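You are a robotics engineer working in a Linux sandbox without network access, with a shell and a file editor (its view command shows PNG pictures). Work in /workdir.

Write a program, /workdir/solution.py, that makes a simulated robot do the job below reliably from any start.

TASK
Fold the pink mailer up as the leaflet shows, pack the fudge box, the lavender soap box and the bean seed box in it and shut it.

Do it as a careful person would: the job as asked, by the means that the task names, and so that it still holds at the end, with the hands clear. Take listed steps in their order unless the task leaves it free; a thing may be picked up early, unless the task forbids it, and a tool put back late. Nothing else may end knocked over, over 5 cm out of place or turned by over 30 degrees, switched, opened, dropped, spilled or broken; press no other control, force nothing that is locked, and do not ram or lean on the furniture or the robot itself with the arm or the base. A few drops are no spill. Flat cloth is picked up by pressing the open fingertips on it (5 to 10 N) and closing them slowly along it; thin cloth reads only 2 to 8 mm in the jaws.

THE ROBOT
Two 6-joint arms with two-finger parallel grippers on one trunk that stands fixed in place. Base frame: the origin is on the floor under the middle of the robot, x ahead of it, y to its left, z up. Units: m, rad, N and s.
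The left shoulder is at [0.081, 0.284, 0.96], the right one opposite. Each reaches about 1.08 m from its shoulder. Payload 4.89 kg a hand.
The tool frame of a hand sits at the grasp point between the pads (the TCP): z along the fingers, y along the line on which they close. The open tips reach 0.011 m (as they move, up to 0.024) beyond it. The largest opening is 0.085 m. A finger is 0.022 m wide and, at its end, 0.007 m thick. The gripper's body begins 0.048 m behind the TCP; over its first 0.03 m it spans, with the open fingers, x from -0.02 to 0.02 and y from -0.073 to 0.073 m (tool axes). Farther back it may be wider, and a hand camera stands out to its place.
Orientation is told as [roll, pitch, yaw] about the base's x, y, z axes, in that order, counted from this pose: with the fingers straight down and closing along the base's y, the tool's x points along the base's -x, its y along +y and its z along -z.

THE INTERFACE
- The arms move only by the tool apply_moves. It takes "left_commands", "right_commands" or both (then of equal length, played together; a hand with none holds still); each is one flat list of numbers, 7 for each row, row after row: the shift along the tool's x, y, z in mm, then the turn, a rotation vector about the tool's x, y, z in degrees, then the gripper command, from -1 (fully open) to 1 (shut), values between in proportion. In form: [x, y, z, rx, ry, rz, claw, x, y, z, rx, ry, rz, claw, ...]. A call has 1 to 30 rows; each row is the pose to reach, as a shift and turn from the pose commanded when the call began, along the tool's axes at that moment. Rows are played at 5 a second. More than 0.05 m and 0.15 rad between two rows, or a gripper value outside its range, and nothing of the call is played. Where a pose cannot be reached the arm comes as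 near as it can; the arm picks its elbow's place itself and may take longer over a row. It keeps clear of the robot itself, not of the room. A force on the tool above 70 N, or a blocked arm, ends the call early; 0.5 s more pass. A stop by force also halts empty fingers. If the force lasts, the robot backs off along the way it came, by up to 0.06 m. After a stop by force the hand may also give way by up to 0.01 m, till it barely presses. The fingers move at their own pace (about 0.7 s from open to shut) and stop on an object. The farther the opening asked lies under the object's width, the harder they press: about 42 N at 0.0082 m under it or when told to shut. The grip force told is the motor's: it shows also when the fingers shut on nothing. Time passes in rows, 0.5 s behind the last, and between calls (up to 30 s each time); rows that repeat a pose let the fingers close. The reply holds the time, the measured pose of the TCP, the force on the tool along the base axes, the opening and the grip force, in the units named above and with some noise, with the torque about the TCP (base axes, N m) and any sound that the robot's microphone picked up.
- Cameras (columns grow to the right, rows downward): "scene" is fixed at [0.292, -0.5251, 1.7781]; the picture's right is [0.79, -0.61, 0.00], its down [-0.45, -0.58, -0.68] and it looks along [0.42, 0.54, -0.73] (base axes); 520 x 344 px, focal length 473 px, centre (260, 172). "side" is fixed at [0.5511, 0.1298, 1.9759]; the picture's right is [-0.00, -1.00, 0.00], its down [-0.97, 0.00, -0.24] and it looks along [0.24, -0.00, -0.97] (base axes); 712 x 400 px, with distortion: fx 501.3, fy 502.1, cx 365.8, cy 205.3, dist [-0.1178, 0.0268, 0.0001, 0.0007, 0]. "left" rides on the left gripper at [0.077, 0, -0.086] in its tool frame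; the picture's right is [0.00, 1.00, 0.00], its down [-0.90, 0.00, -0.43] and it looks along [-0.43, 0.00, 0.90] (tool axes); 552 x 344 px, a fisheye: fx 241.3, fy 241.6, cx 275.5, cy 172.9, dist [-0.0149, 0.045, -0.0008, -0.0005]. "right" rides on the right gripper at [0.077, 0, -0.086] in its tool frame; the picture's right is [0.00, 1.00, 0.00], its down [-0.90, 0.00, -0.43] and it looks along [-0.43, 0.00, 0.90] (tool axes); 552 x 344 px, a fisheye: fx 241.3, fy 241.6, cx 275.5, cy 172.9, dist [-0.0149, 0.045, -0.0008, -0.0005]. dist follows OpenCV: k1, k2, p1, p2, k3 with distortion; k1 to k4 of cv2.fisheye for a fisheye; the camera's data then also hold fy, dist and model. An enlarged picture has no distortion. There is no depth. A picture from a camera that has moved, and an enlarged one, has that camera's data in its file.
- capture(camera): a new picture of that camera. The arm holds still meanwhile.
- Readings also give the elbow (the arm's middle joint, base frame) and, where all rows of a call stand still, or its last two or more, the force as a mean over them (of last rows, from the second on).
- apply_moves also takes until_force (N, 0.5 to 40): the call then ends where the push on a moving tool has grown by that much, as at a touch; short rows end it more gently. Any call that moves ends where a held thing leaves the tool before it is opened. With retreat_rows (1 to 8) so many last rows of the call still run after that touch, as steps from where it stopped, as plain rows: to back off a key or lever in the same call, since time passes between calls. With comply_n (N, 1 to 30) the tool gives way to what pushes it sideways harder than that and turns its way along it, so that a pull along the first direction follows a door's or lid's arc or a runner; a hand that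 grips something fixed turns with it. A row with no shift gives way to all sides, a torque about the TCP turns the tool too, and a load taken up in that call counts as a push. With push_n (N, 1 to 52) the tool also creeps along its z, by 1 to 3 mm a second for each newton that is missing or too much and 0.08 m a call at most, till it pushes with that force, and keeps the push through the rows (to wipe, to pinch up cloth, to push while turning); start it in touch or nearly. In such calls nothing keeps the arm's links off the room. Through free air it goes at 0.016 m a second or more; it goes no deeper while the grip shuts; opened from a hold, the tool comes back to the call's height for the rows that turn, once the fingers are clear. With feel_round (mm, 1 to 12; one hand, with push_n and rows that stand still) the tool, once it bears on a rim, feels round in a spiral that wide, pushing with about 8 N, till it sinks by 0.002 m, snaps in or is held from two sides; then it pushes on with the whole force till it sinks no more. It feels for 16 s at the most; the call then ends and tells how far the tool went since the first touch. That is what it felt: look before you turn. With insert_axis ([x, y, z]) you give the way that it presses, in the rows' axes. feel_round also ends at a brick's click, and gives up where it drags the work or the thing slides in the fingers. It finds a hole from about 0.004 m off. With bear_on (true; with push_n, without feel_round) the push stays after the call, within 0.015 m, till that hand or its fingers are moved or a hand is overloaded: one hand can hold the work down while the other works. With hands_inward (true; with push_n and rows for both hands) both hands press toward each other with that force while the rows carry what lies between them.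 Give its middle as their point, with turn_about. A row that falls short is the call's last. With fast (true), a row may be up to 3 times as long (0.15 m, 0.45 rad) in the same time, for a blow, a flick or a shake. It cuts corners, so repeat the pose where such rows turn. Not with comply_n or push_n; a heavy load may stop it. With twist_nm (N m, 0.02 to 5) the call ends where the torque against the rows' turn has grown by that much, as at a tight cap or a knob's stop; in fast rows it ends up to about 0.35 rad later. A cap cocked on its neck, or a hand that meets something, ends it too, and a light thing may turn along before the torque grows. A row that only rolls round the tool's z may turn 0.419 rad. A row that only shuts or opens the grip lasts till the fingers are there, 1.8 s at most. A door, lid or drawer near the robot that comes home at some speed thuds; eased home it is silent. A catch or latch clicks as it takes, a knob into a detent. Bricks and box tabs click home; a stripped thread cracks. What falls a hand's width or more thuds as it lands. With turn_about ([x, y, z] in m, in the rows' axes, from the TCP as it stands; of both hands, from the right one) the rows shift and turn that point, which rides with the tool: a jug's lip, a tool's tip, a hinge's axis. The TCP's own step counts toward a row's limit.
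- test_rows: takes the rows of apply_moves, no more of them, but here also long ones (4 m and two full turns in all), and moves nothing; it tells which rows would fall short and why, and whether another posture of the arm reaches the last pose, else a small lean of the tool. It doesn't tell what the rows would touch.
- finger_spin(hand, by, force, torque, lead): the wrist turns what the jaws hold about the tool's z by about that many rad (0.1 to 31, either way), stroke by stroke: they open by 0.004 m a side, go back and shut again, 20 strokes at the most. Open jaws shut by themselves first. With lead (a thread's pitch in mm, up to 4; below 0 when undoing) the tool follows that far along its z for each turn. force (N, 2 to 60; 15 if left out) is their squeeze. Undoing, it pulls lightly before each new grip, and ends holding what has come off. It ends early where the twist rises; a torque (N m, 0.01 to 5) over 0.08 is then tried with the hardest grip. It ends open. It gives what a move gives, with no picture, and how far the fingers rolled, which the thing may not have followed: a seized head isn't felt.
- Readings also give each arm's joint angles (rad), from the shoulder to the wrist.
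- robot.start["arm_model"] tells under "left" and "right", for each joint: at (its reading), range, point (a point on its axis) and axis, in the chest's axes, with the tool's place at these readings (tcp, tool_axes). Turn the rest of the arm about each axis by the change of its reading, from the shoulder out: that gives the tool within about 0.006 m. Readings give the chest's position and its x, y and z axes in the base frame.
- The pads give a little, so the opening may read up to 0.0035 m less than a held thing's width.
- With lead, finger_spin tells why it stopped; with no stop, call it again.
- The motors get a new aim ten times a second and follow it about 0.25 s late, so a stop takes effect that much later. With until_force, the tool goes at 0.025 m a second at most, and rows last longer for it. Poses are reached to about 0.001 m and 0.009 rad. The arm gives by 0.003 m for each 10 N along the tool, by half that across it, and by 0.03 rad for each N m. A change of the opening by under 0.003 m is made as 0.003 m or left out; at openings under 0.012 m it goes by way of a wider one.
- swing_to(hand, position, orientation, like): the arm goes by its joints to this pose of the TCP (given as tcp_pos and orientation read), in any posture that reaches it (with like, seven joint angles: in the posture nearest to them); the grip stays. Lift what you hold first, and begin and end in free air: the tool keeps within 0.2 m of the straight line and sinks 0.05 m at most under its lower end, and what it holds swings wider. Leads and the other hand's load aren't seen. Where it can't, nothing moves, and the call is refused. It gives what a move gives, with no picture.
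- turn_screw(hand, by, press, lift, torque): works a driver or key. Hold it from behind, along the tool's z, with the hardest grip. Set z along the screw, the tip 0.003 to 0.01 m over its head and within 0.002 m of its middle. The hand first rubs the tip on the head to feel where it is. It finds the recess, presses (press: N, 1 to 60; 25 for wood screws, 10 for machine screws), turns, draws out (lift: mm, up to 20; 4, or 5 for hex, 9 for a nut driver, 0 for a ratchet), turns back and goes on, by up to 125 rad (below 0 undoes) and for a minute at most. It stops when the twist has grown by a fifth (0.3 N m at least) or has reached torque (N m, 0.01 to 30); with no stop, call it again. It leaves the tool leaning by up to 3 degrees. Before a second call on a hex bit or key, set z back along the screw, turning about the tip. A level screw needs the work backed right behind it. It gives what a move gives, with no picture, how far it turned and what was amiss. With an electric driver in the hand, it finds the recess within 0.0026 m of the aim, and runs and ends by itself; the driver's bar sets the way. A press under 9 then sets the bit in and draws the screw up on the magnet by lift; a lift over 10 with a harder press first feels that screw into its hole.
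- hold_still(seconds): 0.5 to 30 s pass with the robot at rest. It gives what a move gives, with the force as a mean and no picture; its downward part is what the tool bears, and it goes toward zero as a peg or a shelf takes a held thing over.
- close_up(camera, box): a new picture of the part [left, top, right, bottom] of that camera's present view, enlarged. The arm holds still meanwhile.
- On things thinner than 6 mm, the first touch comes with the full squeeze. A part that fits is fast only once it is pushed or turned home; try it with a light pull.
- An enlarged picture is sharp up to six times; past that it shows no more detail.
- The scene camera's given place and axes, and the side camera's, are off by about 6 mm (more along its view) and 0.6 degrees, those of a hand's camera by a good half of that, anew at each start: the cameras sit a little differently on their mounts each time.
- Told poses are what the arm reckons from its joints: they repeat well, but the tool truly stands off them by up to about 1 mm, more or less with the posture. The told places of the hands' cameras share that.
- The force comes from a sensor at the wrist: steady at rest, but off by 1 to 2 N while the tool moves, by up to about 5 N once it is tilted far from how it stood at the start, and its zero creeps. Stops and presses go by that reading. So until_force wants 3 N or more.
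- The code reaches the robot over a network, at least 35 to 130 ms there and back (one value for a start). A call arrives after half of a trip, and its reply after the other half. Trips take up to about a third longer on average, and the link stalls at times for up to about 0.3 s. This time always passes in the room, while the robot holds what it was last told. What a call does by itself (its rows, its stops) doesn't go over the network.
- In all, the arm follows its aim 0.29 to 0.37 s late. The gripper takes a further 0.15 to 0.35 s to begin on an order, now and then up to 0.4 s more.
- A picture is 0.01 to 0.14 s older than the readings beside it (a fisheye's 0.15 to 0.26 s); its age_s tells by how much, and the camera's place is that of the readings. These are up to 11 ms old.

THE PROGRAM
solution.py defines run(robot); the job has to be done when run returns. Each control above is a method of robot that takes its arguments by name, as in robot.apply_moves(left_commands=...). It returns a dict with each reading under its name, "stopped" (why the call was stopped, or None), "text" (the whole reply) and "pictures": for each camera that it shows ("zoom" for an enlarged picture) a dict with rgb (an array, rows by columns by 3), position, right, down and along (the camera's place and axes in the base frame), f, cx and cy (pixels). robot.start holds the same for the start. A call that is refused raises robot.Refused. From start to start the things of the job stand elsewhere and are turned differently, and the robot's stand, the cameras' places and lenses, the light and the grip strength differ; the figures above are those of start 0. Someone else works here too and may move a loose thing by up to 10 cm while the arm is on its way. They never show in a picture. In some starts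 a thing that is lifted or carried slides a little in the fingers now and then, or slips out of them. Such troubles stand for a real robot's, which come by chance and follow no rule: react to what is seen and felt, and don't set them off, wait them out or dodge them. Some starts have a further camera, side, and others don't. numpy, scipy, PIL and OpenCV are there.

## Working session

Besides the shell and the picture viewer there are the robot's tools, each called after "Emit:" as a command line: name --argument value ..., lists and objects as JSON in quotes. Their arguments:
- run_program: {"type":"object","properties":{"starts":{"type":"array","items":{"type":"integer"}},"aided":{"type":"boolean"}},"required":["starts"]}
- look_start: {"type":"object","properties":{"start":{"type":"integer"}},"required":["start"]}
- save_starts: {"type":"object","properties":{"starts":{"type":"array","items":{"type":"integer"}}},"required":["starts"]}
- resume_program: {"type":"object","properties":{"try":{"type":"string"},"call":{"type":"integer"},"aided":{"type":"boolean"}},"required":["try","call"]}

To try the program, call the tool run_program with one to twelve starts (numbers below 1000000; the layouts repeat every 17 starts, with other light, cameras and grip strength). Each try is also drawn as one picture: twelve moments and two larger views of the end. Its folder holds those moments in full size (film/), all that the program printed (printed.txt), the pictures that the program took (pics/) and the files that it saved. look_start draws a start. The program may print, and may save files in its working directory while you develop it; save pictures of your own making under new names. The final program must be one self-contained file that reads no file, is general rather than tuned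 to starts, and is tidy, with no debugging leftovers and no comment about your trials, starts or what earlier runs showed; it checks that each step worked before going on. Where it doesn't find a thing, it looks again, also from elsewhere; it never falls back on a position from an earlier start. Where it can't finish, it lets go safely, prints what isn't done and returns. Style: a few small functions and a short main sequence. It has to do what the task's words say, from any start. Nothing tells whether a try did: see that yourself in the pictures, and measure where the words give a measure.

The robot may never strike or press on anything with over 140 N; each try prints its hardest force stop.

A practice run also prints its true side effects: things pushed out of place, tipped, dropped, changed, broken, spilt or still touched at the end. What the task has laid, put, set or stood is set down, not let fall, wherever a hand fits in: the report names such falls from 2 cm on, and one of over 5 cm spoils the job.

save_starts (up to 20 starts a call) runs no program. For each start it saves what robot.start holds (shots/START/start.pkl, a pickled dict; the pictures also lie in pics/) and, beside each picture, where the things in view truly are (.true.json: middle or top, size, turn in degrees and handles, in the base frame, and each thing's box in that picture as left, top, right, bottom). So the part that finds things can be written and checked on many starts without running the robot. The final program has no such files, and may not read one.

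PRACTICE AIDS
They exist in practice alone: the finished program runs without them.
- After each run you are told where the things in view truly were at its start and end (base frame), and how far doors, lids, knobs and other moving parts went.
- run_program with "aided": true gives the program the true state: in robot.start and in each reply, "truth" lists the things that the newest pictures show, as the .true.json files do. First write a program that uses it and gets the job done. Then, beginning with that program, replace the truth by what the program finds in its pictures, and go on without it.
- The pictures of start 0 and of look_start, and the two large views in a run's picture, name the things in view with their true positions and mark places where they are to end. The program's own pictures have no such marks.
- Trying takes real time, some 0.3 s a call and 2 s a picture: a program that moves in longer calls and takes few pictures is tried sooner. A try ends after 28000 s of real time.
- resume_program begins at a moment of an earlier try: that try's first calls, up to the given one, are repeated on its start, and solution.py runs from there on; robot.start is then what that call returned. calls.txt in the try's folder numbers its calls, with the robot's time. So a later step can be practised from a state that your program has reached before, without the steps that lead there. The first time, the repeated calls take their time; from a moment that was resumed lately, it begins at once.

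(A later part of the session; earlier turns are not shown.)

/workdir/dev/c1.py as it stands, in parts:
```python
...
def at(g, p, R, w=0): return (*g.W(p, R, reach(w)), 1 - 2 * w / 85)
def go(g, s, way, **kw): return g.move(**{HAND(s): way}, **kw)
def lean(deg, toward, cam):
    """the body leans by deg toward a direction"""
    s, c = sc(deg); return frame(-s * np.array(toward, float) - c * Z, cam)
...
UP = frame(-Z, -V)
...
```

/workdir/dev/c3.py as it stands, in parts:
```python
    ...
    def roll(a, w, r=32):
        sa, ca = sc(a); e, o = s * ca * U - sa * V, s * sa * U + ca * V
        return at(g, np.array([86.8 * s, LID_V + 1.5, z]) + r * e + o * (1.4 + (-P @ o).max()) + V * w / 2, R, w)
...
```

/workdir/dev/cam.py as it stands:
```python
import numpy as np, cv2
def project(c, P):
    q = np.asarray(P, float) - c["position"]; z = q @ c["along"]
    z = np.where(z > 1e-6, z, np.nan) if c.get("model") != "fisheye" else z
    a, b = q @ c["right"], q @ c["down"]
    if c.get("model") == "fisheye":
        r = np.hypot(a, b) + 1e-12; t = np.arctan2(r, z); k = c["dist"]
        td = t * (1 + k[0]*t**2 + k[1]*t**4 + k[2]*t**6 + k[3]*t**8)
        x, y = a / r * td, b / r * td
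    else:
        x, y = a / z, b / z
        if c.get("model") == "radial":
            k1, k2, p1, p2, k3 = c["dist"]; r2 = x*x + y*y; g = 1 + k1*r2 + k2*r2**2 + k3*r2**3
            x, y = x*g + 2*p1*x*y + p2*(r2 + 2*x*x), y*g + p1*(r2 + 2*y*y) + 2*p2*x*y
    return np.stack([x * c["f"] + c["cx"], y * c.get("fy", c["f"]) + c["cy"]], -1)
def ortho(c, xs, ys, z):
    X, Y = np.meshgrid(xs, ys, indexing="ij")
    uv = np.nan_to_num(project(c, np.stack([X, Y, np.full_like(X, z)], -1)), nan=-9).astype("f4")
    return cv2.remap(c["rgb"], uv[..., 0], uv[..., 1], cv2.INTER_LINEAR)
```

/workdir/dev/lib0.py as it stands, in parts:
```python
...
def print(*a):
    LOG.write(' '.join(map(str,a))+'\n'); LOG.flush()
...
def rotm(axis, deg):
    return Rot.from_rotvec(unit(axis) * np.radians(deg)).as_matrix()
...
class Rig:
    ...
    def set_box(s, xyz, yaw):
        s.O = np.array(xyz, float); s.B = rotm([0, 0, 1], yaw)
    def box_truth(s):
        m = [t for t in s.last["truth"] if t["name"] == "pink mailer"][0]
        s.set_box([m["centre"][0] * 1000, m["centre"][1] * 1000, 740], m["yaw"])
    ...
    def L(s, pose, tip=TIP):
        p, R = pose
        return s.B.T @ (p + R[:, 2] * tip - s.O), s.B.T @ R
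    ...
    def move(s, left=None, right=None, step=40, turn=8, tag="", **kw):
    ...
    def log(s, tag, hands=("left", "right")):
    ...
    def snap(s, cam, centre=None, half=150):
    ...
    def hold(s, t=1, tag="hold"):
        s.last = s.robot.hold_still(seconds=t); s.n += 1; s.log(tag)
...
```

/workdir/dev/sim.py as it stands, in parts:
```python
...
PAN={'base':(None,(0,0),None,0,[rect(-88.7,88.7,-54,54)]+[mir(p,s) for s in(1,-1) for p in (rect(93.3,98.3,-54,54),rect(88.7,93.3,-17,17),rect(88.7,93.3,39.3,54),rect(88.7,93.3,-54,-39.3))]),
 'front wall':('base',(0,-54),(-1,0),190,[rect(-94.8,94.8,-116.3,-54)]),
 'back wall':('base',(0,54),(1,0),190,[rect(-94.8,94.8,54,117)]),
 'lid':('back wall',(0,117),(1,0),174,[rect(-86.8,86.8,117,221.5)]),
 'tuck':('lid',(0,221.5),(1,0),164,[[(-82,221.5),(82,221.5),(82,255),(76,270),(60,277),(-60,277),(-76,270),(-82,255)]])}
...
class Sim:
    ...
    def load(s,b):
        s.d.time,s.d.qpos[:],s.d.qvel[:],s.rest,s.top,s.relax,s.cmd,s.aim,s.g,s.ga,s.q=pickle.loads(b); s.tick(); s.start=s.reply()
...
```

```bash
cd /workdir; python3 - <<'EOF'
import json,glob,pickle,numpy as np
names=set()
for s in range(17):
    T={}
    for f in glob.glob(f'shots/{s}/pics/*.true.json'):
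        for t in json.load(open(f))['things']: T[t['name']]=t; names.add(t['name'])
    st=pickle.load(open(f'shots/{s}/start.pkl','rb'))
    def d(n):
        t=T.get(n); return '   ---   ' if not t else '(%4.0f,%4.0f,%4.0f)'%(t['centre'][0]*1000,t['centre'][1]*1000,t['yaw'])
    c=st['pictures']['scene']
    print(s,d('pink mailer'),d('fudge box'),d('lavender soap box'),d('bean seed box'),'z%.3f'%T['pink mailer']['centre'][2],list(st['pictures']),np.round(c['position'],2),c['rgb'].shape[:2],round(c['f']),np.round(st['left_tcp_pos'],2),np.round(st['right_tcp_pos'],2))
print(names)
print({k:(v if k!='rgb' else v.shape) for k,v in st['pictures']['left'].items()})
print(st.keys())
EOF
```

```text
0 ( 796, 148, -77) ( 816, 474, -41) ( 840,-193, -71) ( 925,-216,   3) z0.741 ['scene', 'right', 'left', 'side'] [ 0.29 -0.53  1.78] (344, 520) 473 [0.56 0.36 1.08] [ 0.41 -0.58  0.98]
1 ( 789,  48, -12) ( 640, 233,  59) ( 636,-174, 110) ( 854,-325, -14) z0.741 ['scene', 'right', 'left', 'side'] [0.13 1.14 1.88] (344, 520) 473 [0.53 0.18 1.02] [ 0.61 -0.31  1.03]
2 ( 802, 104,  43) ( 764, 496, 164) ( 893,-162, 142) ( 885, -88,   5) z0.741 ['scene', 'right', 'left', 'side'] [ 0.32 -0.28  1.62] (344, 520) 455 [0.67 0.35 1.02] [ 0.69 -0.28  0.99]
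3 ( 796,   7,  83) ( 794, 326,-117) ( 971,-239, -95) ( 724,-289,  96) z0.741 ['scene', 'right', 'left', 'side'] [0.73 0.55 1.63] (344, 520) 356 [0.52 0.2  1.04] [ 0.65 -0.25  1.  ]
4 ( 726,  84,-127) ( 909, 363, -40) ( 793,-363, 120) ( 803,-252, 175) z0.741 ['scene', 'right', 'left', 'side'] [ 0.54 -0.62  1.53] (344, 520) 340 [0.65 0.32 1.08] [ 0.57 -0.21  1.03]
5 ( 744, -70, -80) ( 905, 176, -52) ( 916,-317, 104) ( 971,-228,-163) z0.741 ['scene', 'right', 'left', 'side'] [0.63 0.56 1.41] (344, 520) 424 [0.54 0.14 1.01] [ 0.57 -0.37  1.04]
6 ( 703, 120, -73) ( 811, 396, -71) ( 755,-171, -41) ( 924,-137,-178) z0.741 ['scene', 'right', 'left', 'side'] [0.47 0.65 1.45] (344, 520) 385 [0.51 0.24 1.06] [ 0.67 -0.28  1.05]
7 ( 702,-120,-119) ( 680, 258, -27) ( 751,-429, 153) ( 866,-416,  71) z0.741 ['scene', 'right', 'left', 'side'] [0.56 0.99 1.66] (344, 520) 473 [0.61 0.12 1.08] [ 0.49 -0.4   0.99]
8 ( 778, -10, 137) ( 734, 336,  85) ( 728,-367, 162) ( 975,-235, -51) z0.741 ['scene', 'right', 'left', 'side'] [0.53 0.53 1.56] (344, 520) 357 [0.51 0.22 1.02] [ 0.69 -0.41  0.99]
9 ( 746, -17,-111) ( 798, 297, 103) ( 878,-399,-107) ( 700,-398,-130) z0.741 ['scene', 'right', 'left', 'side'] [0.72 0.71 1.38] (344, 520) 361 [0.55 0.13 1.02] [ 0.68 -0.42  1.03]
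10 ( 731,  28, -87) ( 695, 374, 166) ( 653,-233, 126) ( 785,-421, -78) z0.741 ['scene', 'right', 'left', 'side'] [0.02 1.25 1.8 ] (344, 520) 473 [0.62 0.25 1.03] [ 0.58 -0.34  1.03]
11 ( 739,  22,-108) ( 779, 408, -71) ( 827,-311,-146) ( 812,-197,  85) z0.741 ['scene', 'right', 'left', 'side'] [ 0.53 -0.61  1.41] (344, 520) 369 [0.62 0.24 1.08] [ 0.55 -0.29  0.98]
12 ( 754, -17,-103) ( 946, 263,-136) ( 959,-273, -30) ( 711,-418, 158) z0.741 ['scene', 'right', 'left', 'side'] [ 0.64 -0.62  1.66] (344, 520) 328 [0.52 0.2  1.04] [ 0.54 -0.35  1.07]
13 ( 799, -73,  41) ( 736, 404,  42) ( 765,-294, -21) ( 985,-315, 162) z0.741 ['scene', 'right', 'left', 'side'] [1.24 0.93 1.73] (344, 520) 473 [0.71 0.3  1.02] [ 0.67 -0.36  1.05]
14 ( 746,-151, -86) ( 852, 160, -26) ( 858,-377, -63) ( 782,-487, 134) z0.741 ['scene', 'right', 'left', 'side'] [1.06 0.46 1.5 ] (344, 520) 357 [0.67 0.17 1.01] [ 0.58 -0.4   0.98]
15 ( 819, 108, 132) ( 748, 436, -19) ( 810,-222, 138) ( 686,-264,  63) z0.741 ['scene', 'right', 'left', 'side'] [0.49 0.84 1.36] (344, 520) 437 [0.57 0.23 0.99] [ 0.69 -0.21  1.  ]
16 ( 733,  81, -64) ( 755, 320, 178) ( 754,-166,  94) ( 852,-250,-155) z0.741 ['scene', 'right', 'left', 'side'] [0.49 0.58 1.46] (344, 520) 366 [0.57 0.23 1.05] [ 0.62 -0.27  1.06]
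{'pink mailer left lid wing', 'pink mailer right wall top', 'pink mailer left back ear', 'pink mailer front wall', 'pink mailer lid', 'pink mailer right outer wall', 'lavender soap box', 'pink mailer left inner wall', 'bean seed box', 'pink mailer', 'pink mailer tuck flap', 'pink mailer back wall', 'pink mailer right back ear', 'pink mailer right lid wing', 'pink mailer right front ear', 'pink mailer left front ear', 'pink mailer right inner wall', 'pink mailer inside', 'pink mailer left wall top', 'fudge box', 'pink mailer left outer wall'}
{'position': array([0.494 , 0.2262, 1.1375]), 'right': array([9.e-04, 1.e+00, 1.e-04]), 'down': array([ 9.028e-01, -8.000e-04,  4.302e-01]), 'along': array([ 4.302e-01, -2.000e-04, -9.028e-01]), 'f': 241.3, 'cx': 275.5, 'cy': 172.9, 'fy': 241.6, 'dist': array([-0.0149,  0.045 , -0.0008, -0.0005]), 'model': 'fisheye', 'age_s': 0.241, 'rgb': (344, 552, 3)}
dict_keys(['stopped', 'text', 'time', 'left_tcp_pos', 'left_orientation', 'left_contact_force', 'left_torque', 'left_opening', 'left_finger_force', 'left_joint angles', 'left_elbow', 'right_tcp_pos', 'right_orientation', 'right_contact_force', 'right_torque', 'right_opening', 'right_finger_force', 'right_joint angles', 'right_elbow', 'chest position', 'chest axes', 'pictures', 'arm_model'])
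```

```bash
cd /workdir/dev; cat > e19.py <<'EOF'
def main(robot):
    g = Rig(robot); g.box_truth()
    c = g.O + g.B @ np.array([0, 35, 0]); g.set_box(c, -90)
    def P(v, z, a, w=85): return at(g, [0, v, z], rotm(Z, a) @ UP, w)
    go(g, -1, [P(0, 80, 0), P(0, 10, 0)], tag="above")
    go(g, -1, [P(0, 0, 0)], step=4, tag="light")
    go(g, -1, [P(-25, 0, 0)], step=5, tag="drag light")
    go(g, -1, [P(-25, 0, 30)], turn=5, tag="turn light")
    go(g, -1, [P(-25, -4, 30)], step=4, tag="firm")
    go(g, -1, [P(-55, -4, 30)], step=5, tag="drag firm")
    go(g, -1, [P(-55, -4, 75)], turn=5, tag="turn firm")
    go(g, -1, [P(-55, -4, 135)], turn=10, tag="turn fast")
    go(g, -1, [P(-55, 30, 135)], tag="up"); g.hold(1)
    if np.hypot(*(g.cmd["right"][0][:2] - c[:2])) > 0:
        g.set_box([0, 0, 740], -90)
        g.move(left=[at(g, [-220, 640, 400], lean(6, -V, -V))], right=[at(g, [220, 640, 400], lean(6, -V, -V))]); g.snap("left"); g.snap("right")
EOF
./mk lib0.py c1.py e19.py
```

```text
(no output)
```

Emit:
run_program --starts '[9]' --aided true

```text
start 9: the program ran to its end; ended at 23 s after 14 calls; force stops 0; side effects: none; picture: runs/028_start9/film.png
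truly, at the start (base frame, m): pink mailer middle [0.746, -0.017, 0.741], turned -111.0 degrees; fudge box middle [0.798, 0.297, 0.749], turned 103.0 degrees; pink mailer inside top [0.749, -0.018, 0.743], turned -111.0 degrees; lavender soap box middle [0.878, -0.399, 0.749], turned -107.0 degrees; bean seed box middle [0.7, -0.398, 0.749], turned -130.0 degrees; pink mailer left front ear middle [0.71, 0.124, 0.741], turned to -0.0 degrees (shut 90.0, open 0.0); pink mailer front wall middle [0.666, 0.014, 0.741], turned to 0.0 degrees (shut 90.0, open 0.0); pink mailer right inner wall middle [0.674, -0.203, 0.741], turned to 0.0 degrees (shut 90.0, open 0.0); pink mailer right front ear middle [0.624, -0.097, 0.741], turned to -0.0 degrees (shut 90.0, open 0.0); pink mailer left outer wall middle [0.792, 0.104, 0.741], turned to -0.0 degrees (shut 90.0, open 0.0); pink mailer left wall top middle [0.805, 0.137, 0.741], turned to 0.0 degrees (shut 90.0, open 0.0); pink mailer right wall top middle [0.686, -0.171, 0.741], turned to 0.0 degrees (shut 90.0, open 0.0); pink mailer left inner wall middle [0.817, 0.169, 0.741], turned to 0.0 degrees (shut 90.0, open 0.0); pink mailer right back ear middle [0.781, -0.158, 0.741], turned to 0.0 degrees (shut 90.0, open 0.0); pink mailer right outer wall middle [0.699, -0.138, 0.741], turned to -0.0 degrees (shut 90.0, open 0.0); pink mailer right lid wing middle [0.864, -0.181, 0.741], turned to 0.0 degrees (shut 90.0, open 0.0)
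truly, at the end (base frame, m): pink mailer middle [0.705, -0.018, 0.742], turned -110.0 degrees; fudge box middle [0.798, 0.297, 0.749], turned 103.0 degrees; pink mailer inside top [0.709, -0.02, 0.743], turned -110.0 degrees; lavender soap box middle [0.878, -0.399, 0.749], turned -107.0 degrees; bean seed box middle [0.7, -0.398, 0.749], turned -130.0 degrees; pink mailer right inner wall middle [0.635, -0.205, 0.742], turned to -0.0 degrees (shut 90.0, open 0.0); pink mailer right wall top middle [0.647, -0.173, 0.742], turned to -0.0 degrees (shut 90.0, open 0.0); pink mailer right outer wall middle [0.659, -0.14, 0.742], turned to 0.2 degrees (shut 90.0, open 0.0); pink mailer left front ear middle [0.667, 0.122, 0.742], turned to 0.0 degrees (shut 90.0, open 0.0); pink mailer right back ear middle [0.742, -0.159, 0.742], turned to 0.0 degrees (shut 90.0, open 0.0); pink mailer right front ear middle [0.584, -0.1, 0.742], turned to 0.0 degrees (shut 90.0, open 0.0); pink mailer left inner wall middle [0.774, 0.168, 0.742], turned to 0.0 degrees (shut 90.0, open 0.0); pink mailer left wall top middle [0.762, 0.136, 0.742], turned to 0.0 degrees (shut 90.0, open 0.0)
truly, parts that move: pink mailer left front ear turns from 90 (shut) to 0 (open) degrees: -0 at the start, -0 to -0 on the way, 0 at the end; pink mailer front wall turns from 90 (shut) to 0 (open) degrees: 0 at the start, 0 to 0.1 on the way, 0.1 at the end; pink mailer right inner wall turns from 90 (shut) to 0 (open) degrees: 0 at the start, 0 to 0 on the way, -0 at the end; pink mailer right front ear turns from 90 (shut) to 0 (open) degrees: -0 at the start, -0 to -0 on the way, 0 at the end; pink mailer left outer wall turns from 90 (shut) to 0 (open) degrees: -0 at the start, -0 to -0 on the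 way, 0 at the end; pink mailer left wall top turns from 90 (shut) to 0 (open) degrees: 0 at the start, 0 to 0 on the way, 0 at the end; pink mailer right wall top turns from 90 (shut) to 0 (open) degrees: 0 at the start, 0 to 0 on the way, -0 at the end; pink mailer left inner wall turns from 90 (shut) to 0 (open) degrees: 0 at the start, 0 to 0 on the way, 0 at the end
```

```bash
cd /workdir; dev/lg 028; dev/mont - 2 1.3
```

```text
== runs/028_start9
#1 above t=3/3 | l [-0.1 -0.4 -2.8] F[0.4 -0. 0.5] | box[-12.5 -32.7 1. ] yaw-111.0 
#2 light t=4/6 | l [-0.1 -0.9 -10.6] e[-0.1 -0.9 2.2] F[-0.7 -1.6 5.7] | box[-12.5 -32.7 1. ] yaw-111.0 
#3 drag light t=6/11 | l [-0.3 -24.1 -10.5] e[-0.3 0.8 2.3] F[-0.3 3.1 6.3] | box[-12.5 -49.7 1. ] yaw-111.0 
#4 turn light t=8/17 | l [0.5 -25.3 -10.6] e[0.6 -0.3 2.2] F[-0.8 0.4 7.3] | box[-12.5 -50.7 1. ] yaw-111.0 
#5 firm t=9/20 | l [0.4 -25.4 -10.8] e[0.5 -0.4 6. ] F[-0. -0.9 12.7] | box[-12.5 -50.7 1. ] yaw-111.0 
#6 drag firm t=11/26 | l [-0.2 -52.9 -12. ] e[-0.3 1.9 4.8] F[-0.7 4.2 10.3] op87.0 ff5 | box[-10.5 -72.7 1. ] yaw-111.0 
#7 turn firm t=13/32 | l [0.9 -54.9 -13.7] e[0.9 0. 3.1] F[0.4 0.3 7.7] op87.7 ff3 | box[-10.5 -72.7 1. ] yaw-111.0 
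#8 turn fast t=15/37 | l [-0.1 -54.7 -14.5] e[-0. 0.2 2.3] F[0. 0.3 6.4] op87.7 ff2 | box[-11.5 -73.7 1. ] yaw-110.0 
#10 up t=17/40 | l [-0.5 -54.9 16.8] F[0.1 -0. -0.4] | box[-11.5 -73.7 2. ] yaw-110.0 
#11 hold t=19/41 | l [-0.5 -54.9 16.8] F[0.2 -0.1 -0.2] | r [390.9 -102.1 267.5] F[-0.2 0.1 0.1] | box[-11.5 -73.7 2. ] yaw-110.0 
(447, 1436, 3)
```

View /workdir/my/m.png

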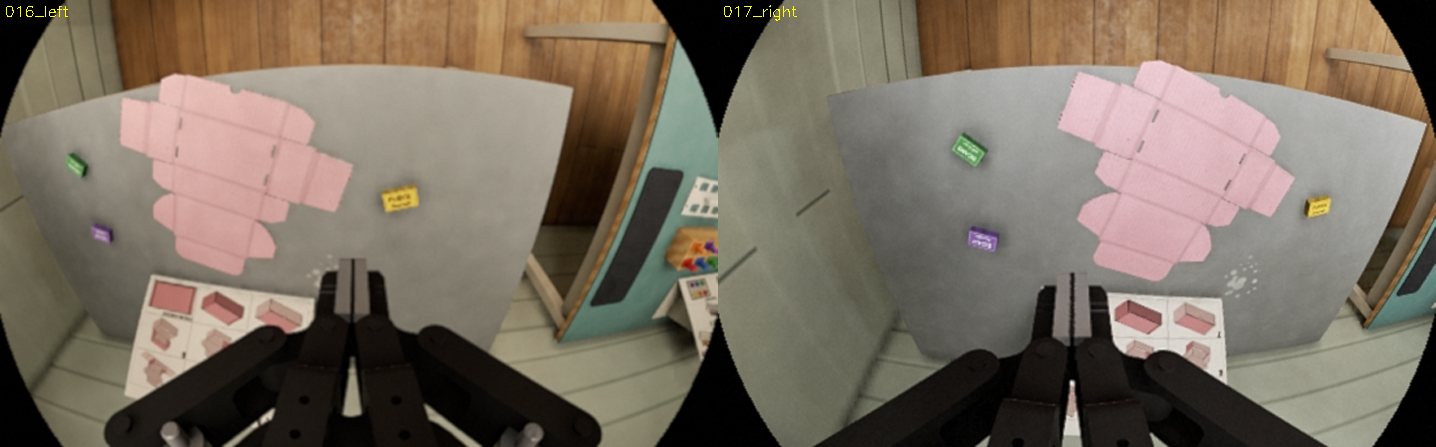

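Emit:
save_starts --starts '[17,18,19,20,21,22,23,24,25,26,27,28,29,30,31,32,33,34,35,36]'

```text
shots/17: start.pkl, pics/000_scene.true.json, pics/000_right.true.json, pics/000_left.true.json, pics/000_side.true.json
shots/18: start.pkl, pics/000_scene.true.json, pics/000_right.true.json, pics/000_left.true.json, pics/000_side.true.json
shots/19: start.pkl, pics/000_scene.true.json, pics/000_right.true.json, pics/000_left.true.json, pics/000_side.true.json
shots/20: start.pkl, pics/000_scene.true.json, pics/000_right.true.json, pics/000_left.true.json, pics/000_side.true.json
shots/21: start.pkl, pics/000_scene.true.json, pics/000_right.true.json, pics/000_left.true.json, pics/000_side.true.json
shots/22: start.pkl, pics/000_scene.true.json, pics/000_right.true.json, pics/000_left.true.json, pics/000_side.true.json
shots/23: start.pkl, pics/000_scene.true.json, pics/000_right.true.json, pics/000_left.true.json, pics/000_side.true.json
shots/24: start.pkl, pics/000_scene.true.json, pics/000_right.true.json, pics/000_left.true.json, pics/000_side.true.json
shots/25: start.pkl, pics/000_scene.true.json, pics/000_right.true.json, pics/000_left.true.json, pics/000_side.true.json
shots/26: start.pkl, pics/000_scene.true.json, pics/000_right.true.json, pics/000_left.true.json, pics/000_side.true.json
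shots/27: start.pkl, pics/000_scene.true.json, pics/000_right.true.json, pics/000_left.true.json, pics/000_side.true.json
shots/28: start.pkl, pics/000_scene.true.json, pics/000_right.true.json, pics/000_left.true.json, pics/000_side.true.json
shots/29: start.pkl, pics/000_scene.true.json, pics/000_right.true.json, pics/000_left.true.json, pics/000_side.true.json
shots/30: start.pkl, pics/000_scene.true.json, pics/000_right.true.json, pics/000_left.true.json, pics/000_side.true.json
shots/31: start.pkl, pics/000_scene.true.json, pics/000_right.true.json, pics/000_left.true.json, pics/000_side.true.json
shots/32: start.pkl, pics/000_scene.true.json, pics/000_right.true.json, pics/000_left.true.json, pics/000_side.true.json
shots/33: start.pkl, pics/000_scene.true.json, pics/000_right.true.json, pics/000_left.true.json, pics/000_side.true.json
shots/34: start.pkl, pics/000_scene.true.json, pics/000_right.true.json, pics/000_left.true.json, pics/000_side.true.json
shots/35: start.pkl, pics/000_scene.true.json, pics/000_right.true.json, pics/000_left.true.json, pics/000_side.true.json
shots/36: start.pkl, pics/000_scene.true.json, pics/000_right.true.json, pics/000_left.true.json, pics/000_side.true.json
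```

Emit:
save_starts --starts '[37,38,39,40,41,42,43,44,45,46,47,48,49,50,51,52,53,54,55,56]'

```text
shots/37: start.pkl, pics/000_scene.true.json, pics/000_right.true.json, pics/000_left.true.json, pics/000_side.true.json
shots/38: start.pkl, pics/000_scene.true.json, pics/000_right.true.json, pics/000_left.true.json, pics/000_side.true.json
shots/39: start.pkl, pics/000_scene.true.json, pics/000_right.true.json, pics/000_left.true.json, pics/000_side.true.json
shots/40: start.pkl, pics/000_scene.true.json, pics/000_right.true.json, pics/000_left.true.json, pics/000_side.true.json
shots/41: start.pkl, pics/000_scene.true.json, pics/000_right.true.json, pics/000_left.true.json, pics/000_side.true.json
shots/42: start.pkl, pics/000_scene.true.json, pics/000_right.true.json, pics/000_left.true.json, pics/000_side.true.json
shots/43: start.pkl, pics/000_scene.true.json, pics/000_right.true.json, pics/000_left.true.json, pics/000_side.true.json
shots/44: start.pkl, pics/000_scene.true.json, pics/000_right.true.json, pics/000_left.true.json, pics/000_side.true.json
shots/45: start.pkl, pics/000_scene.true.json, pics/000_right.true.json, pics/000_left.true.json, pics/000_side.true.json
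shots/46: start.pkl, pics/000_scene.true.json, pics/000_right.true.json, pics/000_left.true.json, pics/000_side.true.json
shots/47: start.pkl, pics/000_scene.true.json, pics/000_right.true.json, pics/000_left.true.json, pics/000_side.true.json
shots/48: start.pkl, pics/000_scene.true.json, pics/000_right.true.json, pics/000_left.true.json, pics/000_side.true.json
shots/49: start.pkl, pics/000_scene.true.json, pics/000_right.true.json, pics/000_left.true.json, pics/000_side.true.json
shots/50: start.pkl, pics/000_scene.true.json, pics/000_right.true.json, pics/000_left.true.json, pics/000_side.true.json
shots/51: start.pkl, pics/000_scene.true.json, pics/000_right.true.json, pics/000_left.true.json, pics/000_side.true.json
shots/52: start.pkl, pics/000_scene.true.json, pics/000_right.true.json, pics/000_left.true.json, pics/000_side.true.json
shots/53: start.pkl, pics/000_scene.true.json, pics/000_right.true.json, pics/000_left.true.json, pics/000_side.true.json
shots/54: start.pkl, pics/000_scene.true.json, pics/000_right.true.json, pics/000_left.true.json, pics/000_side.true.json
shots/55: start.pkl, pics/000_scene.true.json, pics/000_right.true.json, pics/000_left.true.json, pics/000_side.true.json
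shots/56: start.pkl, pics/000_scene.true.json, pics/000_right.true.json, pics/000_left.true.json, pics/000_side.true.json
```

```bash
cd /workdir; python3 - <<'EOF'
import pickle,numpy as np,cv2
ims=[]
for s in range(57):
    st=pickle.load(open(f'shots/{s}/start.pkl','rb'))
    im=cv2.resize(st['pictures']['left' if s%2 else 'right']['rgb'][...,::-1],None,fx=.42,fy=.42,interpolation=cv2.INTER_AREA); cv2.putText(im,str(s),(2,12),0,.45,(0,255,255),1); ims.append(im)
ims+= [ims[0]*0]*(-len(ims)%8)
cv2.imwrite('my/m.png',np.vstack([np.hstack(ims[i:i+8]) for i in range(0,len(ims),8)]))
for s in (0,1,20,33,50): 
    st=pickle.load(open(f'shots/{s}/start.pkl','rb')); c=st['pictures']['left']; print(s,c['f'],c.get('model'),c['rgb'].shape,c['dist'],st['chest position'],list(st['pictures']))
print({(pickle.load(open(f'shots/{s}/start.pkl','rb'))['pictures'][h].get('model'),round(pickle.load(open(f'shots/{s}/start.pkl','rb'))['pictures'][h]['f'])) for s in range(57) for h in('left','right')})
EOF
```

```text
0 241.3 fisheye (344, 552, 3) [-0.0149  0.045  -0.0008 -0.0005] [-0.0001, -0.0, 0.96] ['scene', 'right', 'left', 'side']
1 241.3 fisheye (344, 552, 3) [-0.0149  0.045  -0.0008 -0.0005] [0.0, -0.0, 0.9599] ['scene', 'right', 'left', 'side']
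20 241.3 fisheye (344, 552, 3) [-0.0149  0.045  -0.0008 -0.0005] [0.0, 0.0001, 0.96] ['scene', 'right', 'left', 'side']
33 241.3 fisheye (344, 552, 3) [-0.0149  0.045  -0.0008 -0.0005] [0.0001, -0.0, 0.9598] ['scene', 'right', 'left', 'side']
50 241.3 fisheye (344, 552, 3) [-0.0149  0.045  -0.0008 -0.0005] [0.0, -0.0001, 0.9602] ['scene', 'right', 'left', 'side']
{('fisheye', 241)}
```

View /workdir/my/m.png

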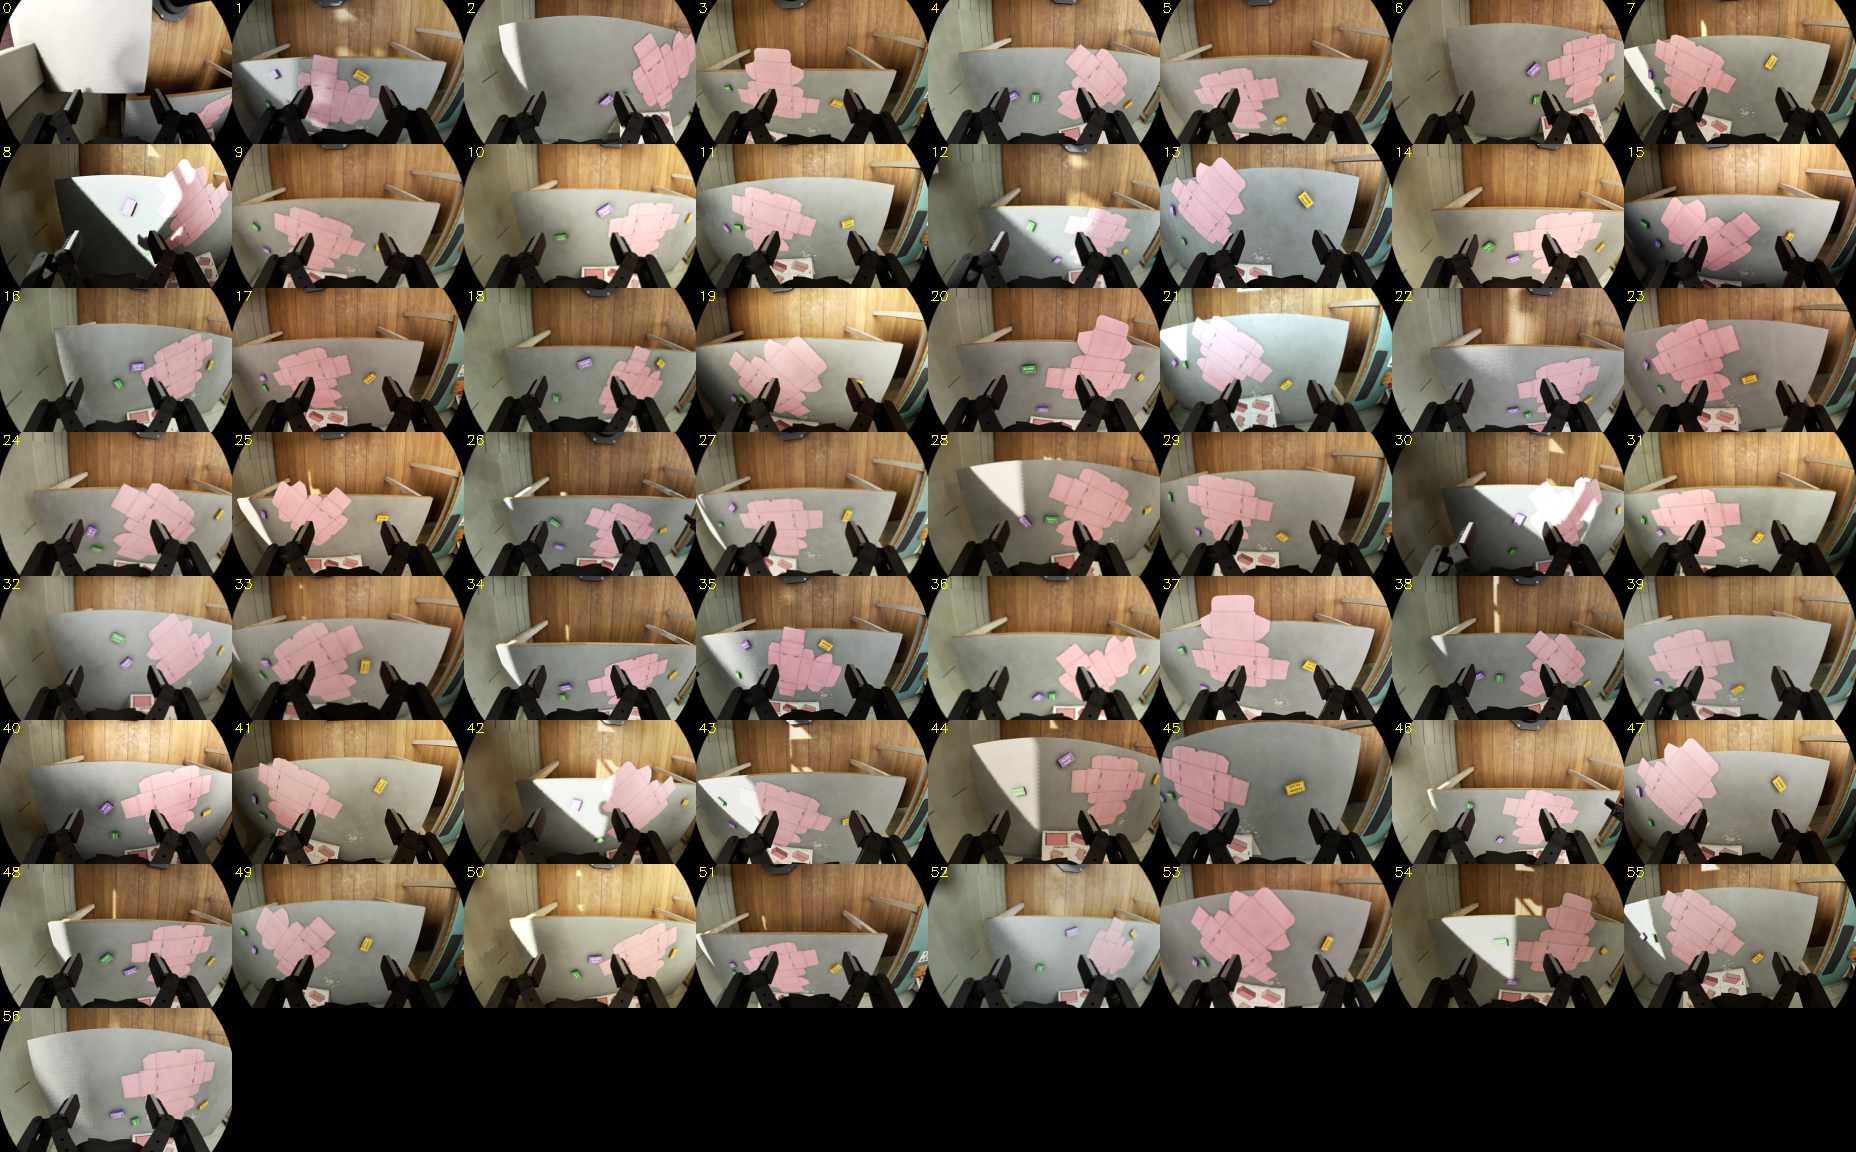

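```bash
cd /workdir; python3 - <<'EOF'
import pickle,numpy as np,cv2
rows=[]
for s in (8,30,12):
    st=pickle.load(open(f'shots/{s}/start.pkl','rb'))
    r=[]
    for c in ('right','left','scene'):
        im=st['pictures'][c]['rgb'][...,::-1].copy(); im=cv2.copyMakeBorder(im,0,0,0,552-im.shape[1],0); cv2.putText(im,f'{s} {c}',(2,12),0,.45,(0,255,255),1); r.append(im)
    rows.append(np.hstack(r))
cv2.imwrite('my/m.png',np.vstack(rows))
st=pickle.load(open(f'shots/30/start.pkl','rb')); im=st['pictures']['right']['rgb']
for p in ((380,160),(330,150),(290,150),(300,210),(440,250),(410,200),(200,250)): print(p,im[p[1]-2:p[1]+3,p[0]-2:p[0]+3].reshape(-1,3).mean(0),im[p[1]-2:p[1]+3,p[0]-2:p[0]+3].reshape(-1,3).std(0))
EOF
```

```text
(380, 160) [254.56 254.32 254.44] [0.6374951  0.61449166 0.75259551]
(330, 150) [254.88 254.8  254.76] [0.32496154 0.4        0.51224994]
(290, 150) [237.   243.68 240.6 ] [0.84852814 0.83522452 0.8       ]
(300, 210) [242.16 229.68 251.28] [ 8.176454   12.40554715  3.30478441]
(440, 250) [196.84 148.2  150.04] [2.30963201 1.76635217 2.00957707]
(410, 200) [255.   254.72 254.8 ] [0.         1.00079968 0.63245553]
(200, 250) [53.76 39.8  37.28] [0.99116094 3.90896406 3.21894393]
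```

View /workdir/my/m.png

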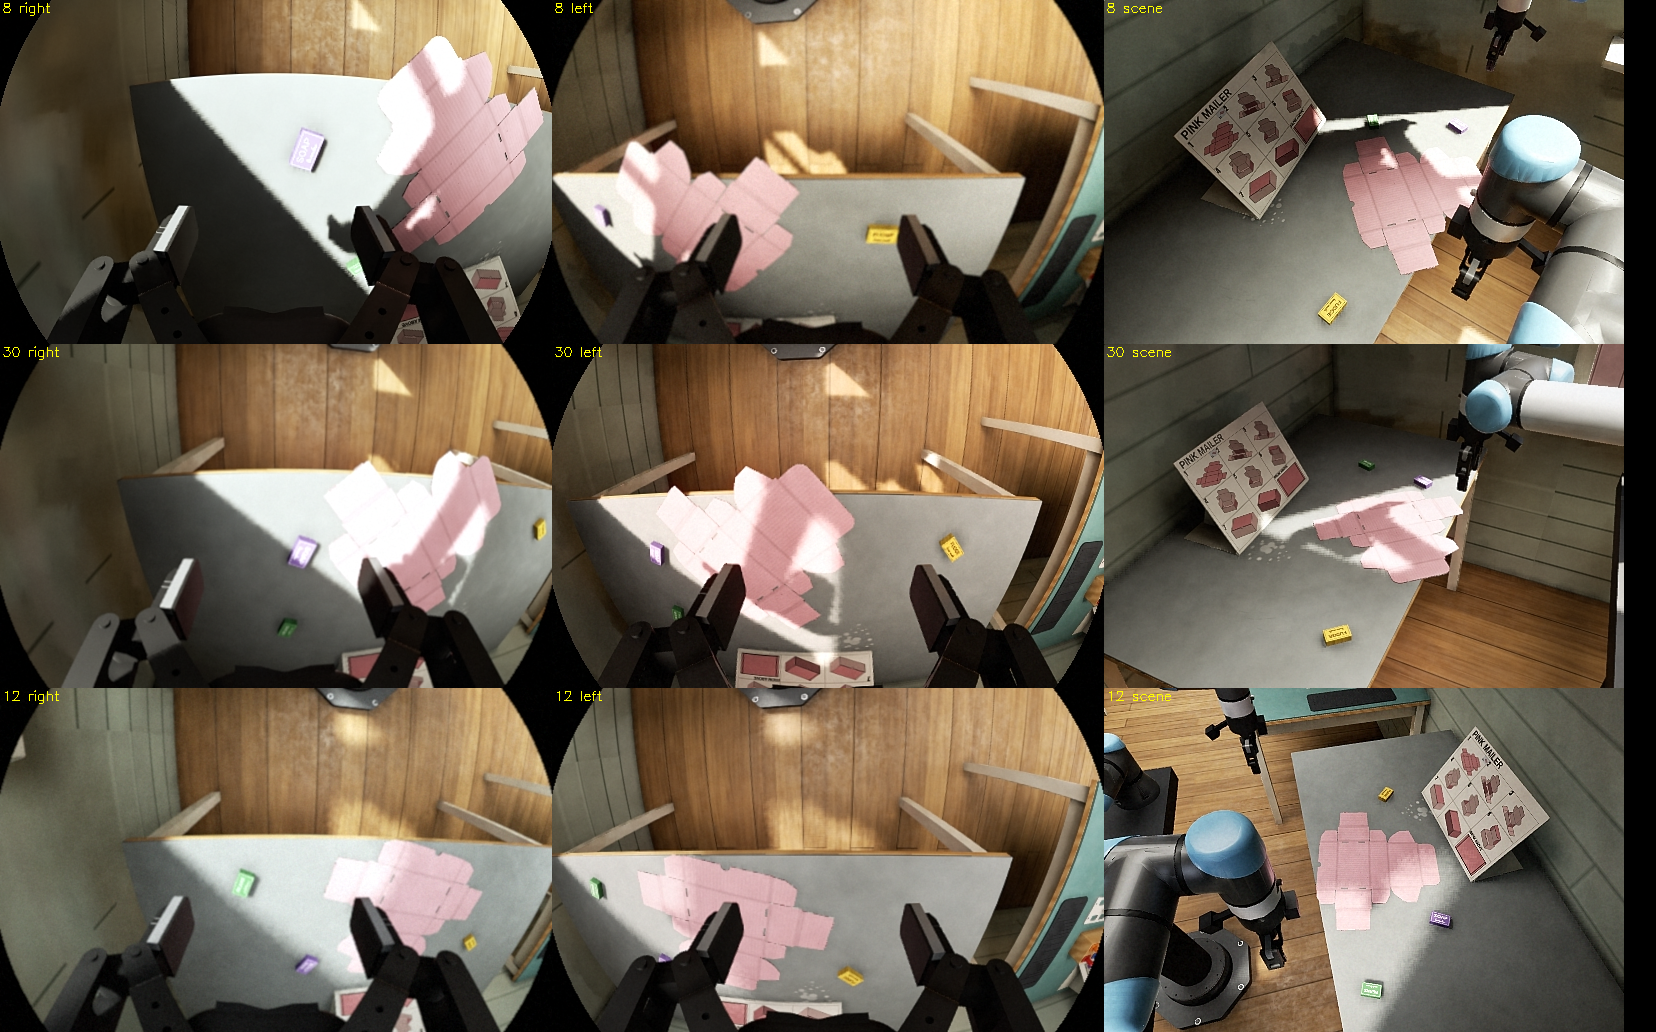

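```bash
cd /workdir; cat > /tmp/col.py <<'EOF'
import sys; sys.path.insert(0,'/workdir/dev')
import pickle,json,glob,numpy as np,cv2
from cam import project
from sim import PAN
def truth(s):
    T={}
    for f in glob.glob(f'/workdir/shots/{s}/pics/*.true.json'):
        for t in json.load(open(f))['things']: T[t['name']]=t
    return T
def dense(P,n=6):
    P=np.array(P,float); return np.concatenate([np.linspace(a,b,n,endpoint=False) for a,b in zip(P,np.roll(P,-1,0))])
def draw(c,polys,t,z):
    m=np.zeros(c['rgb'].shape[:2],np.uint8); a=np.radians(t['yaw']); R=np.array([[np.cos(a),-np.sin(a)],[np.sin(a),np.cos(a)]])
    for P in polys:
        Q=dense(P)/1000@R.T+t['centre'][:2]; cv2.fillPoly(m,[np.round(project(c,np.c_[Q,np.full(len(Q),z)])).astype(np.int32)],1)
    return m
def lin(rgb): 
    v=(rgb.astype('f4')+0.5)/257; return (-np.log(1-v**2.2*0.999))
if __name__=='__main__':
  W=900; img=np.full((W,W,3),255,np.uint8); img2=img.copy(); rng=np.random.default_rng(0)
  for s in range(1,57):
    st=pickle.load(open(f'/workdir/shots/{s}/start.pkl','rb')); T=truth(s)
    for h in('left','right'):
        c=st['pictures'][h]; L=np.log(lin(cv2.GaussianBlur(c['rgb'],(0,0),0.8))); A=L[...,0]-L[...,1]; B=L[...,2]-L[...,1]
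        ok=np.ones(A.shape,np.uint8); ok[195:]=0; ok[c['rgb'].max(2)<25]=0
        m=draw(c,[p for n in PAN for p in PAN[n][4]],T['pink mailer'],0.743); K=np.ones((11,11))
        lab={'pink':cv2.erode(m,K)}
        tb=draw(c,[[(0,-550),(400,-550),(400,550),(0,550)]],{'yaw':0,'centre':np.array([0.64,0])},0.74)&(1-cv2.dilate(m,K))
        for n,(a,b) in(('fudge box',(60,34)),('lavender soap box',(56,34)),('bean seed box',(52,32))):
            if n in T: k=draw(c,[[(-a/2,-b/2),(a/2,-b/2),(a/2,b/2),(-a/2,b/2)]],T[n],0.757); lab[n]=cv2.erode(k,np.ones((5,5))); tb&=1-cv2.dilate(k,np.ones((21,21)))
        lab['table']=tb; lab['floor']=draw(c,[[(0,-300),(200,-300),(200,300),(0,300)]],{'yaw':0,'centre':np.array([0.33,0])},0.74)&(1-cv2.dilate(m,K))
        t=(tb&ok)>0
        if t.sum()<200: continue
        a0,b0=np.median(A[t]),np.median(B[t]); print(s,h[0],'%.2f %.2f'%(a0,b0),end=' | ')
        for n,col in(('floor',(0,80,160)),('table',(90,90,90)),('pink',(180,80,255)),('fudge box',(0,200,220)),('lavender soap box',(200,0,120)),('bean seed box',(0,160,0))):
            if n not in lab: continue
            i=np.argwhere(lab[n]&ok)
            if len(i)==0: continue
            i=i[rng.integers(len(i),size=120 if n in('pink','table','floor') else 25)]
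            for y,x in i:
                cv2.circle(img,(int(W*.45+200*A[y,x]),int(W*.35-200*B[y,x])),1,col,-1); cv2.circle(img2,(int(W*.45+200*(A[y,x]-a0)),int(W*.35-200*(B[y,x]-b0))),1,col,-1)
  for im in(img,img2):
    for k in np.arange(-3,3,.5): cv2.line(im,(int(W*.45+200*k),0),(int(W*.45+200*k),W),(0,0,0) if k==0 else(200,200,200)); cv2.line(im,(0,int(W*.35-200*k)),(W,int(W*.35-200*k)),(0,0,0) if k==0 else(200,200,200))
  cv2.imwrite('/workdir/my/m.png',np.hstack([img,img2]))
EOF
python3 /tmp/col.py | cut -c1-900
```

```text
1 l -0.07 -0.03 | 1 r -0.09 -0.07 | 2 l -0.07 -0.12 | 2 r 0.02 -0.15 | 3 l 0.05 -0.28 | 3 r 0.04 -0.26 | 4 l -0.12 -0.07 | 4 r -0.05 -0.12 | 5 l 0.07 -0.17 | 5 r 0.07 -0.29 | 6 l 0.17 -0.27 | 6 r 0.12 -0.25 | 7 l 0.05 -0.28 | 8 l 0.07 -0.25 | 8 r -0.21 -0.11 | 9 l 0.12 -0.25 | 9 r 0.00 -0.07 | 10 l 0.07 -0.29 | 10 r 0.03 -0.26 | 11 l -0.03 -0.19 | 11 r -0.05 -0.20 | 12 l 0.02 -0.10 | 12 r -0.16 -0.07 | 13 l -0.14 0.00 | 13 r 0.03 -0.07 | 14 l 0.10 -0.15 | 14 r 0.12 -0.27 | 15 l 0.02 -0.11 | 15 r -0.17 0.15 | 16 l 0.00 -0.17 | 16 r -0.06 -0.14 | 17 l 0.23 -0.24 | 17 r 0.16 -0.29 | 18 l -0.02 -0.20 | 18 r -0.02 -0.23 | 19 l 0.03 -0.24 | 19 r 0.04 -0.28 | 20 l 0.21 -0.25 | 20 r 0.10 -0.15 | 21 l -0.24 -0.02 | 21 r -0.02 -0.17 | 22 l 0.02 -0.07 | 22 r 0.00 0.00 | 23 l 0.18 -0.19 | 23 r 0.00 -0.08 | 24 l 0.15 -0.19 | 24 r 0.08 -0.17 | 25 l 0.18 -0.34 | 25 r 0.20 -0.32 | 26 l 0.14 -0.20 | 26 r
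```

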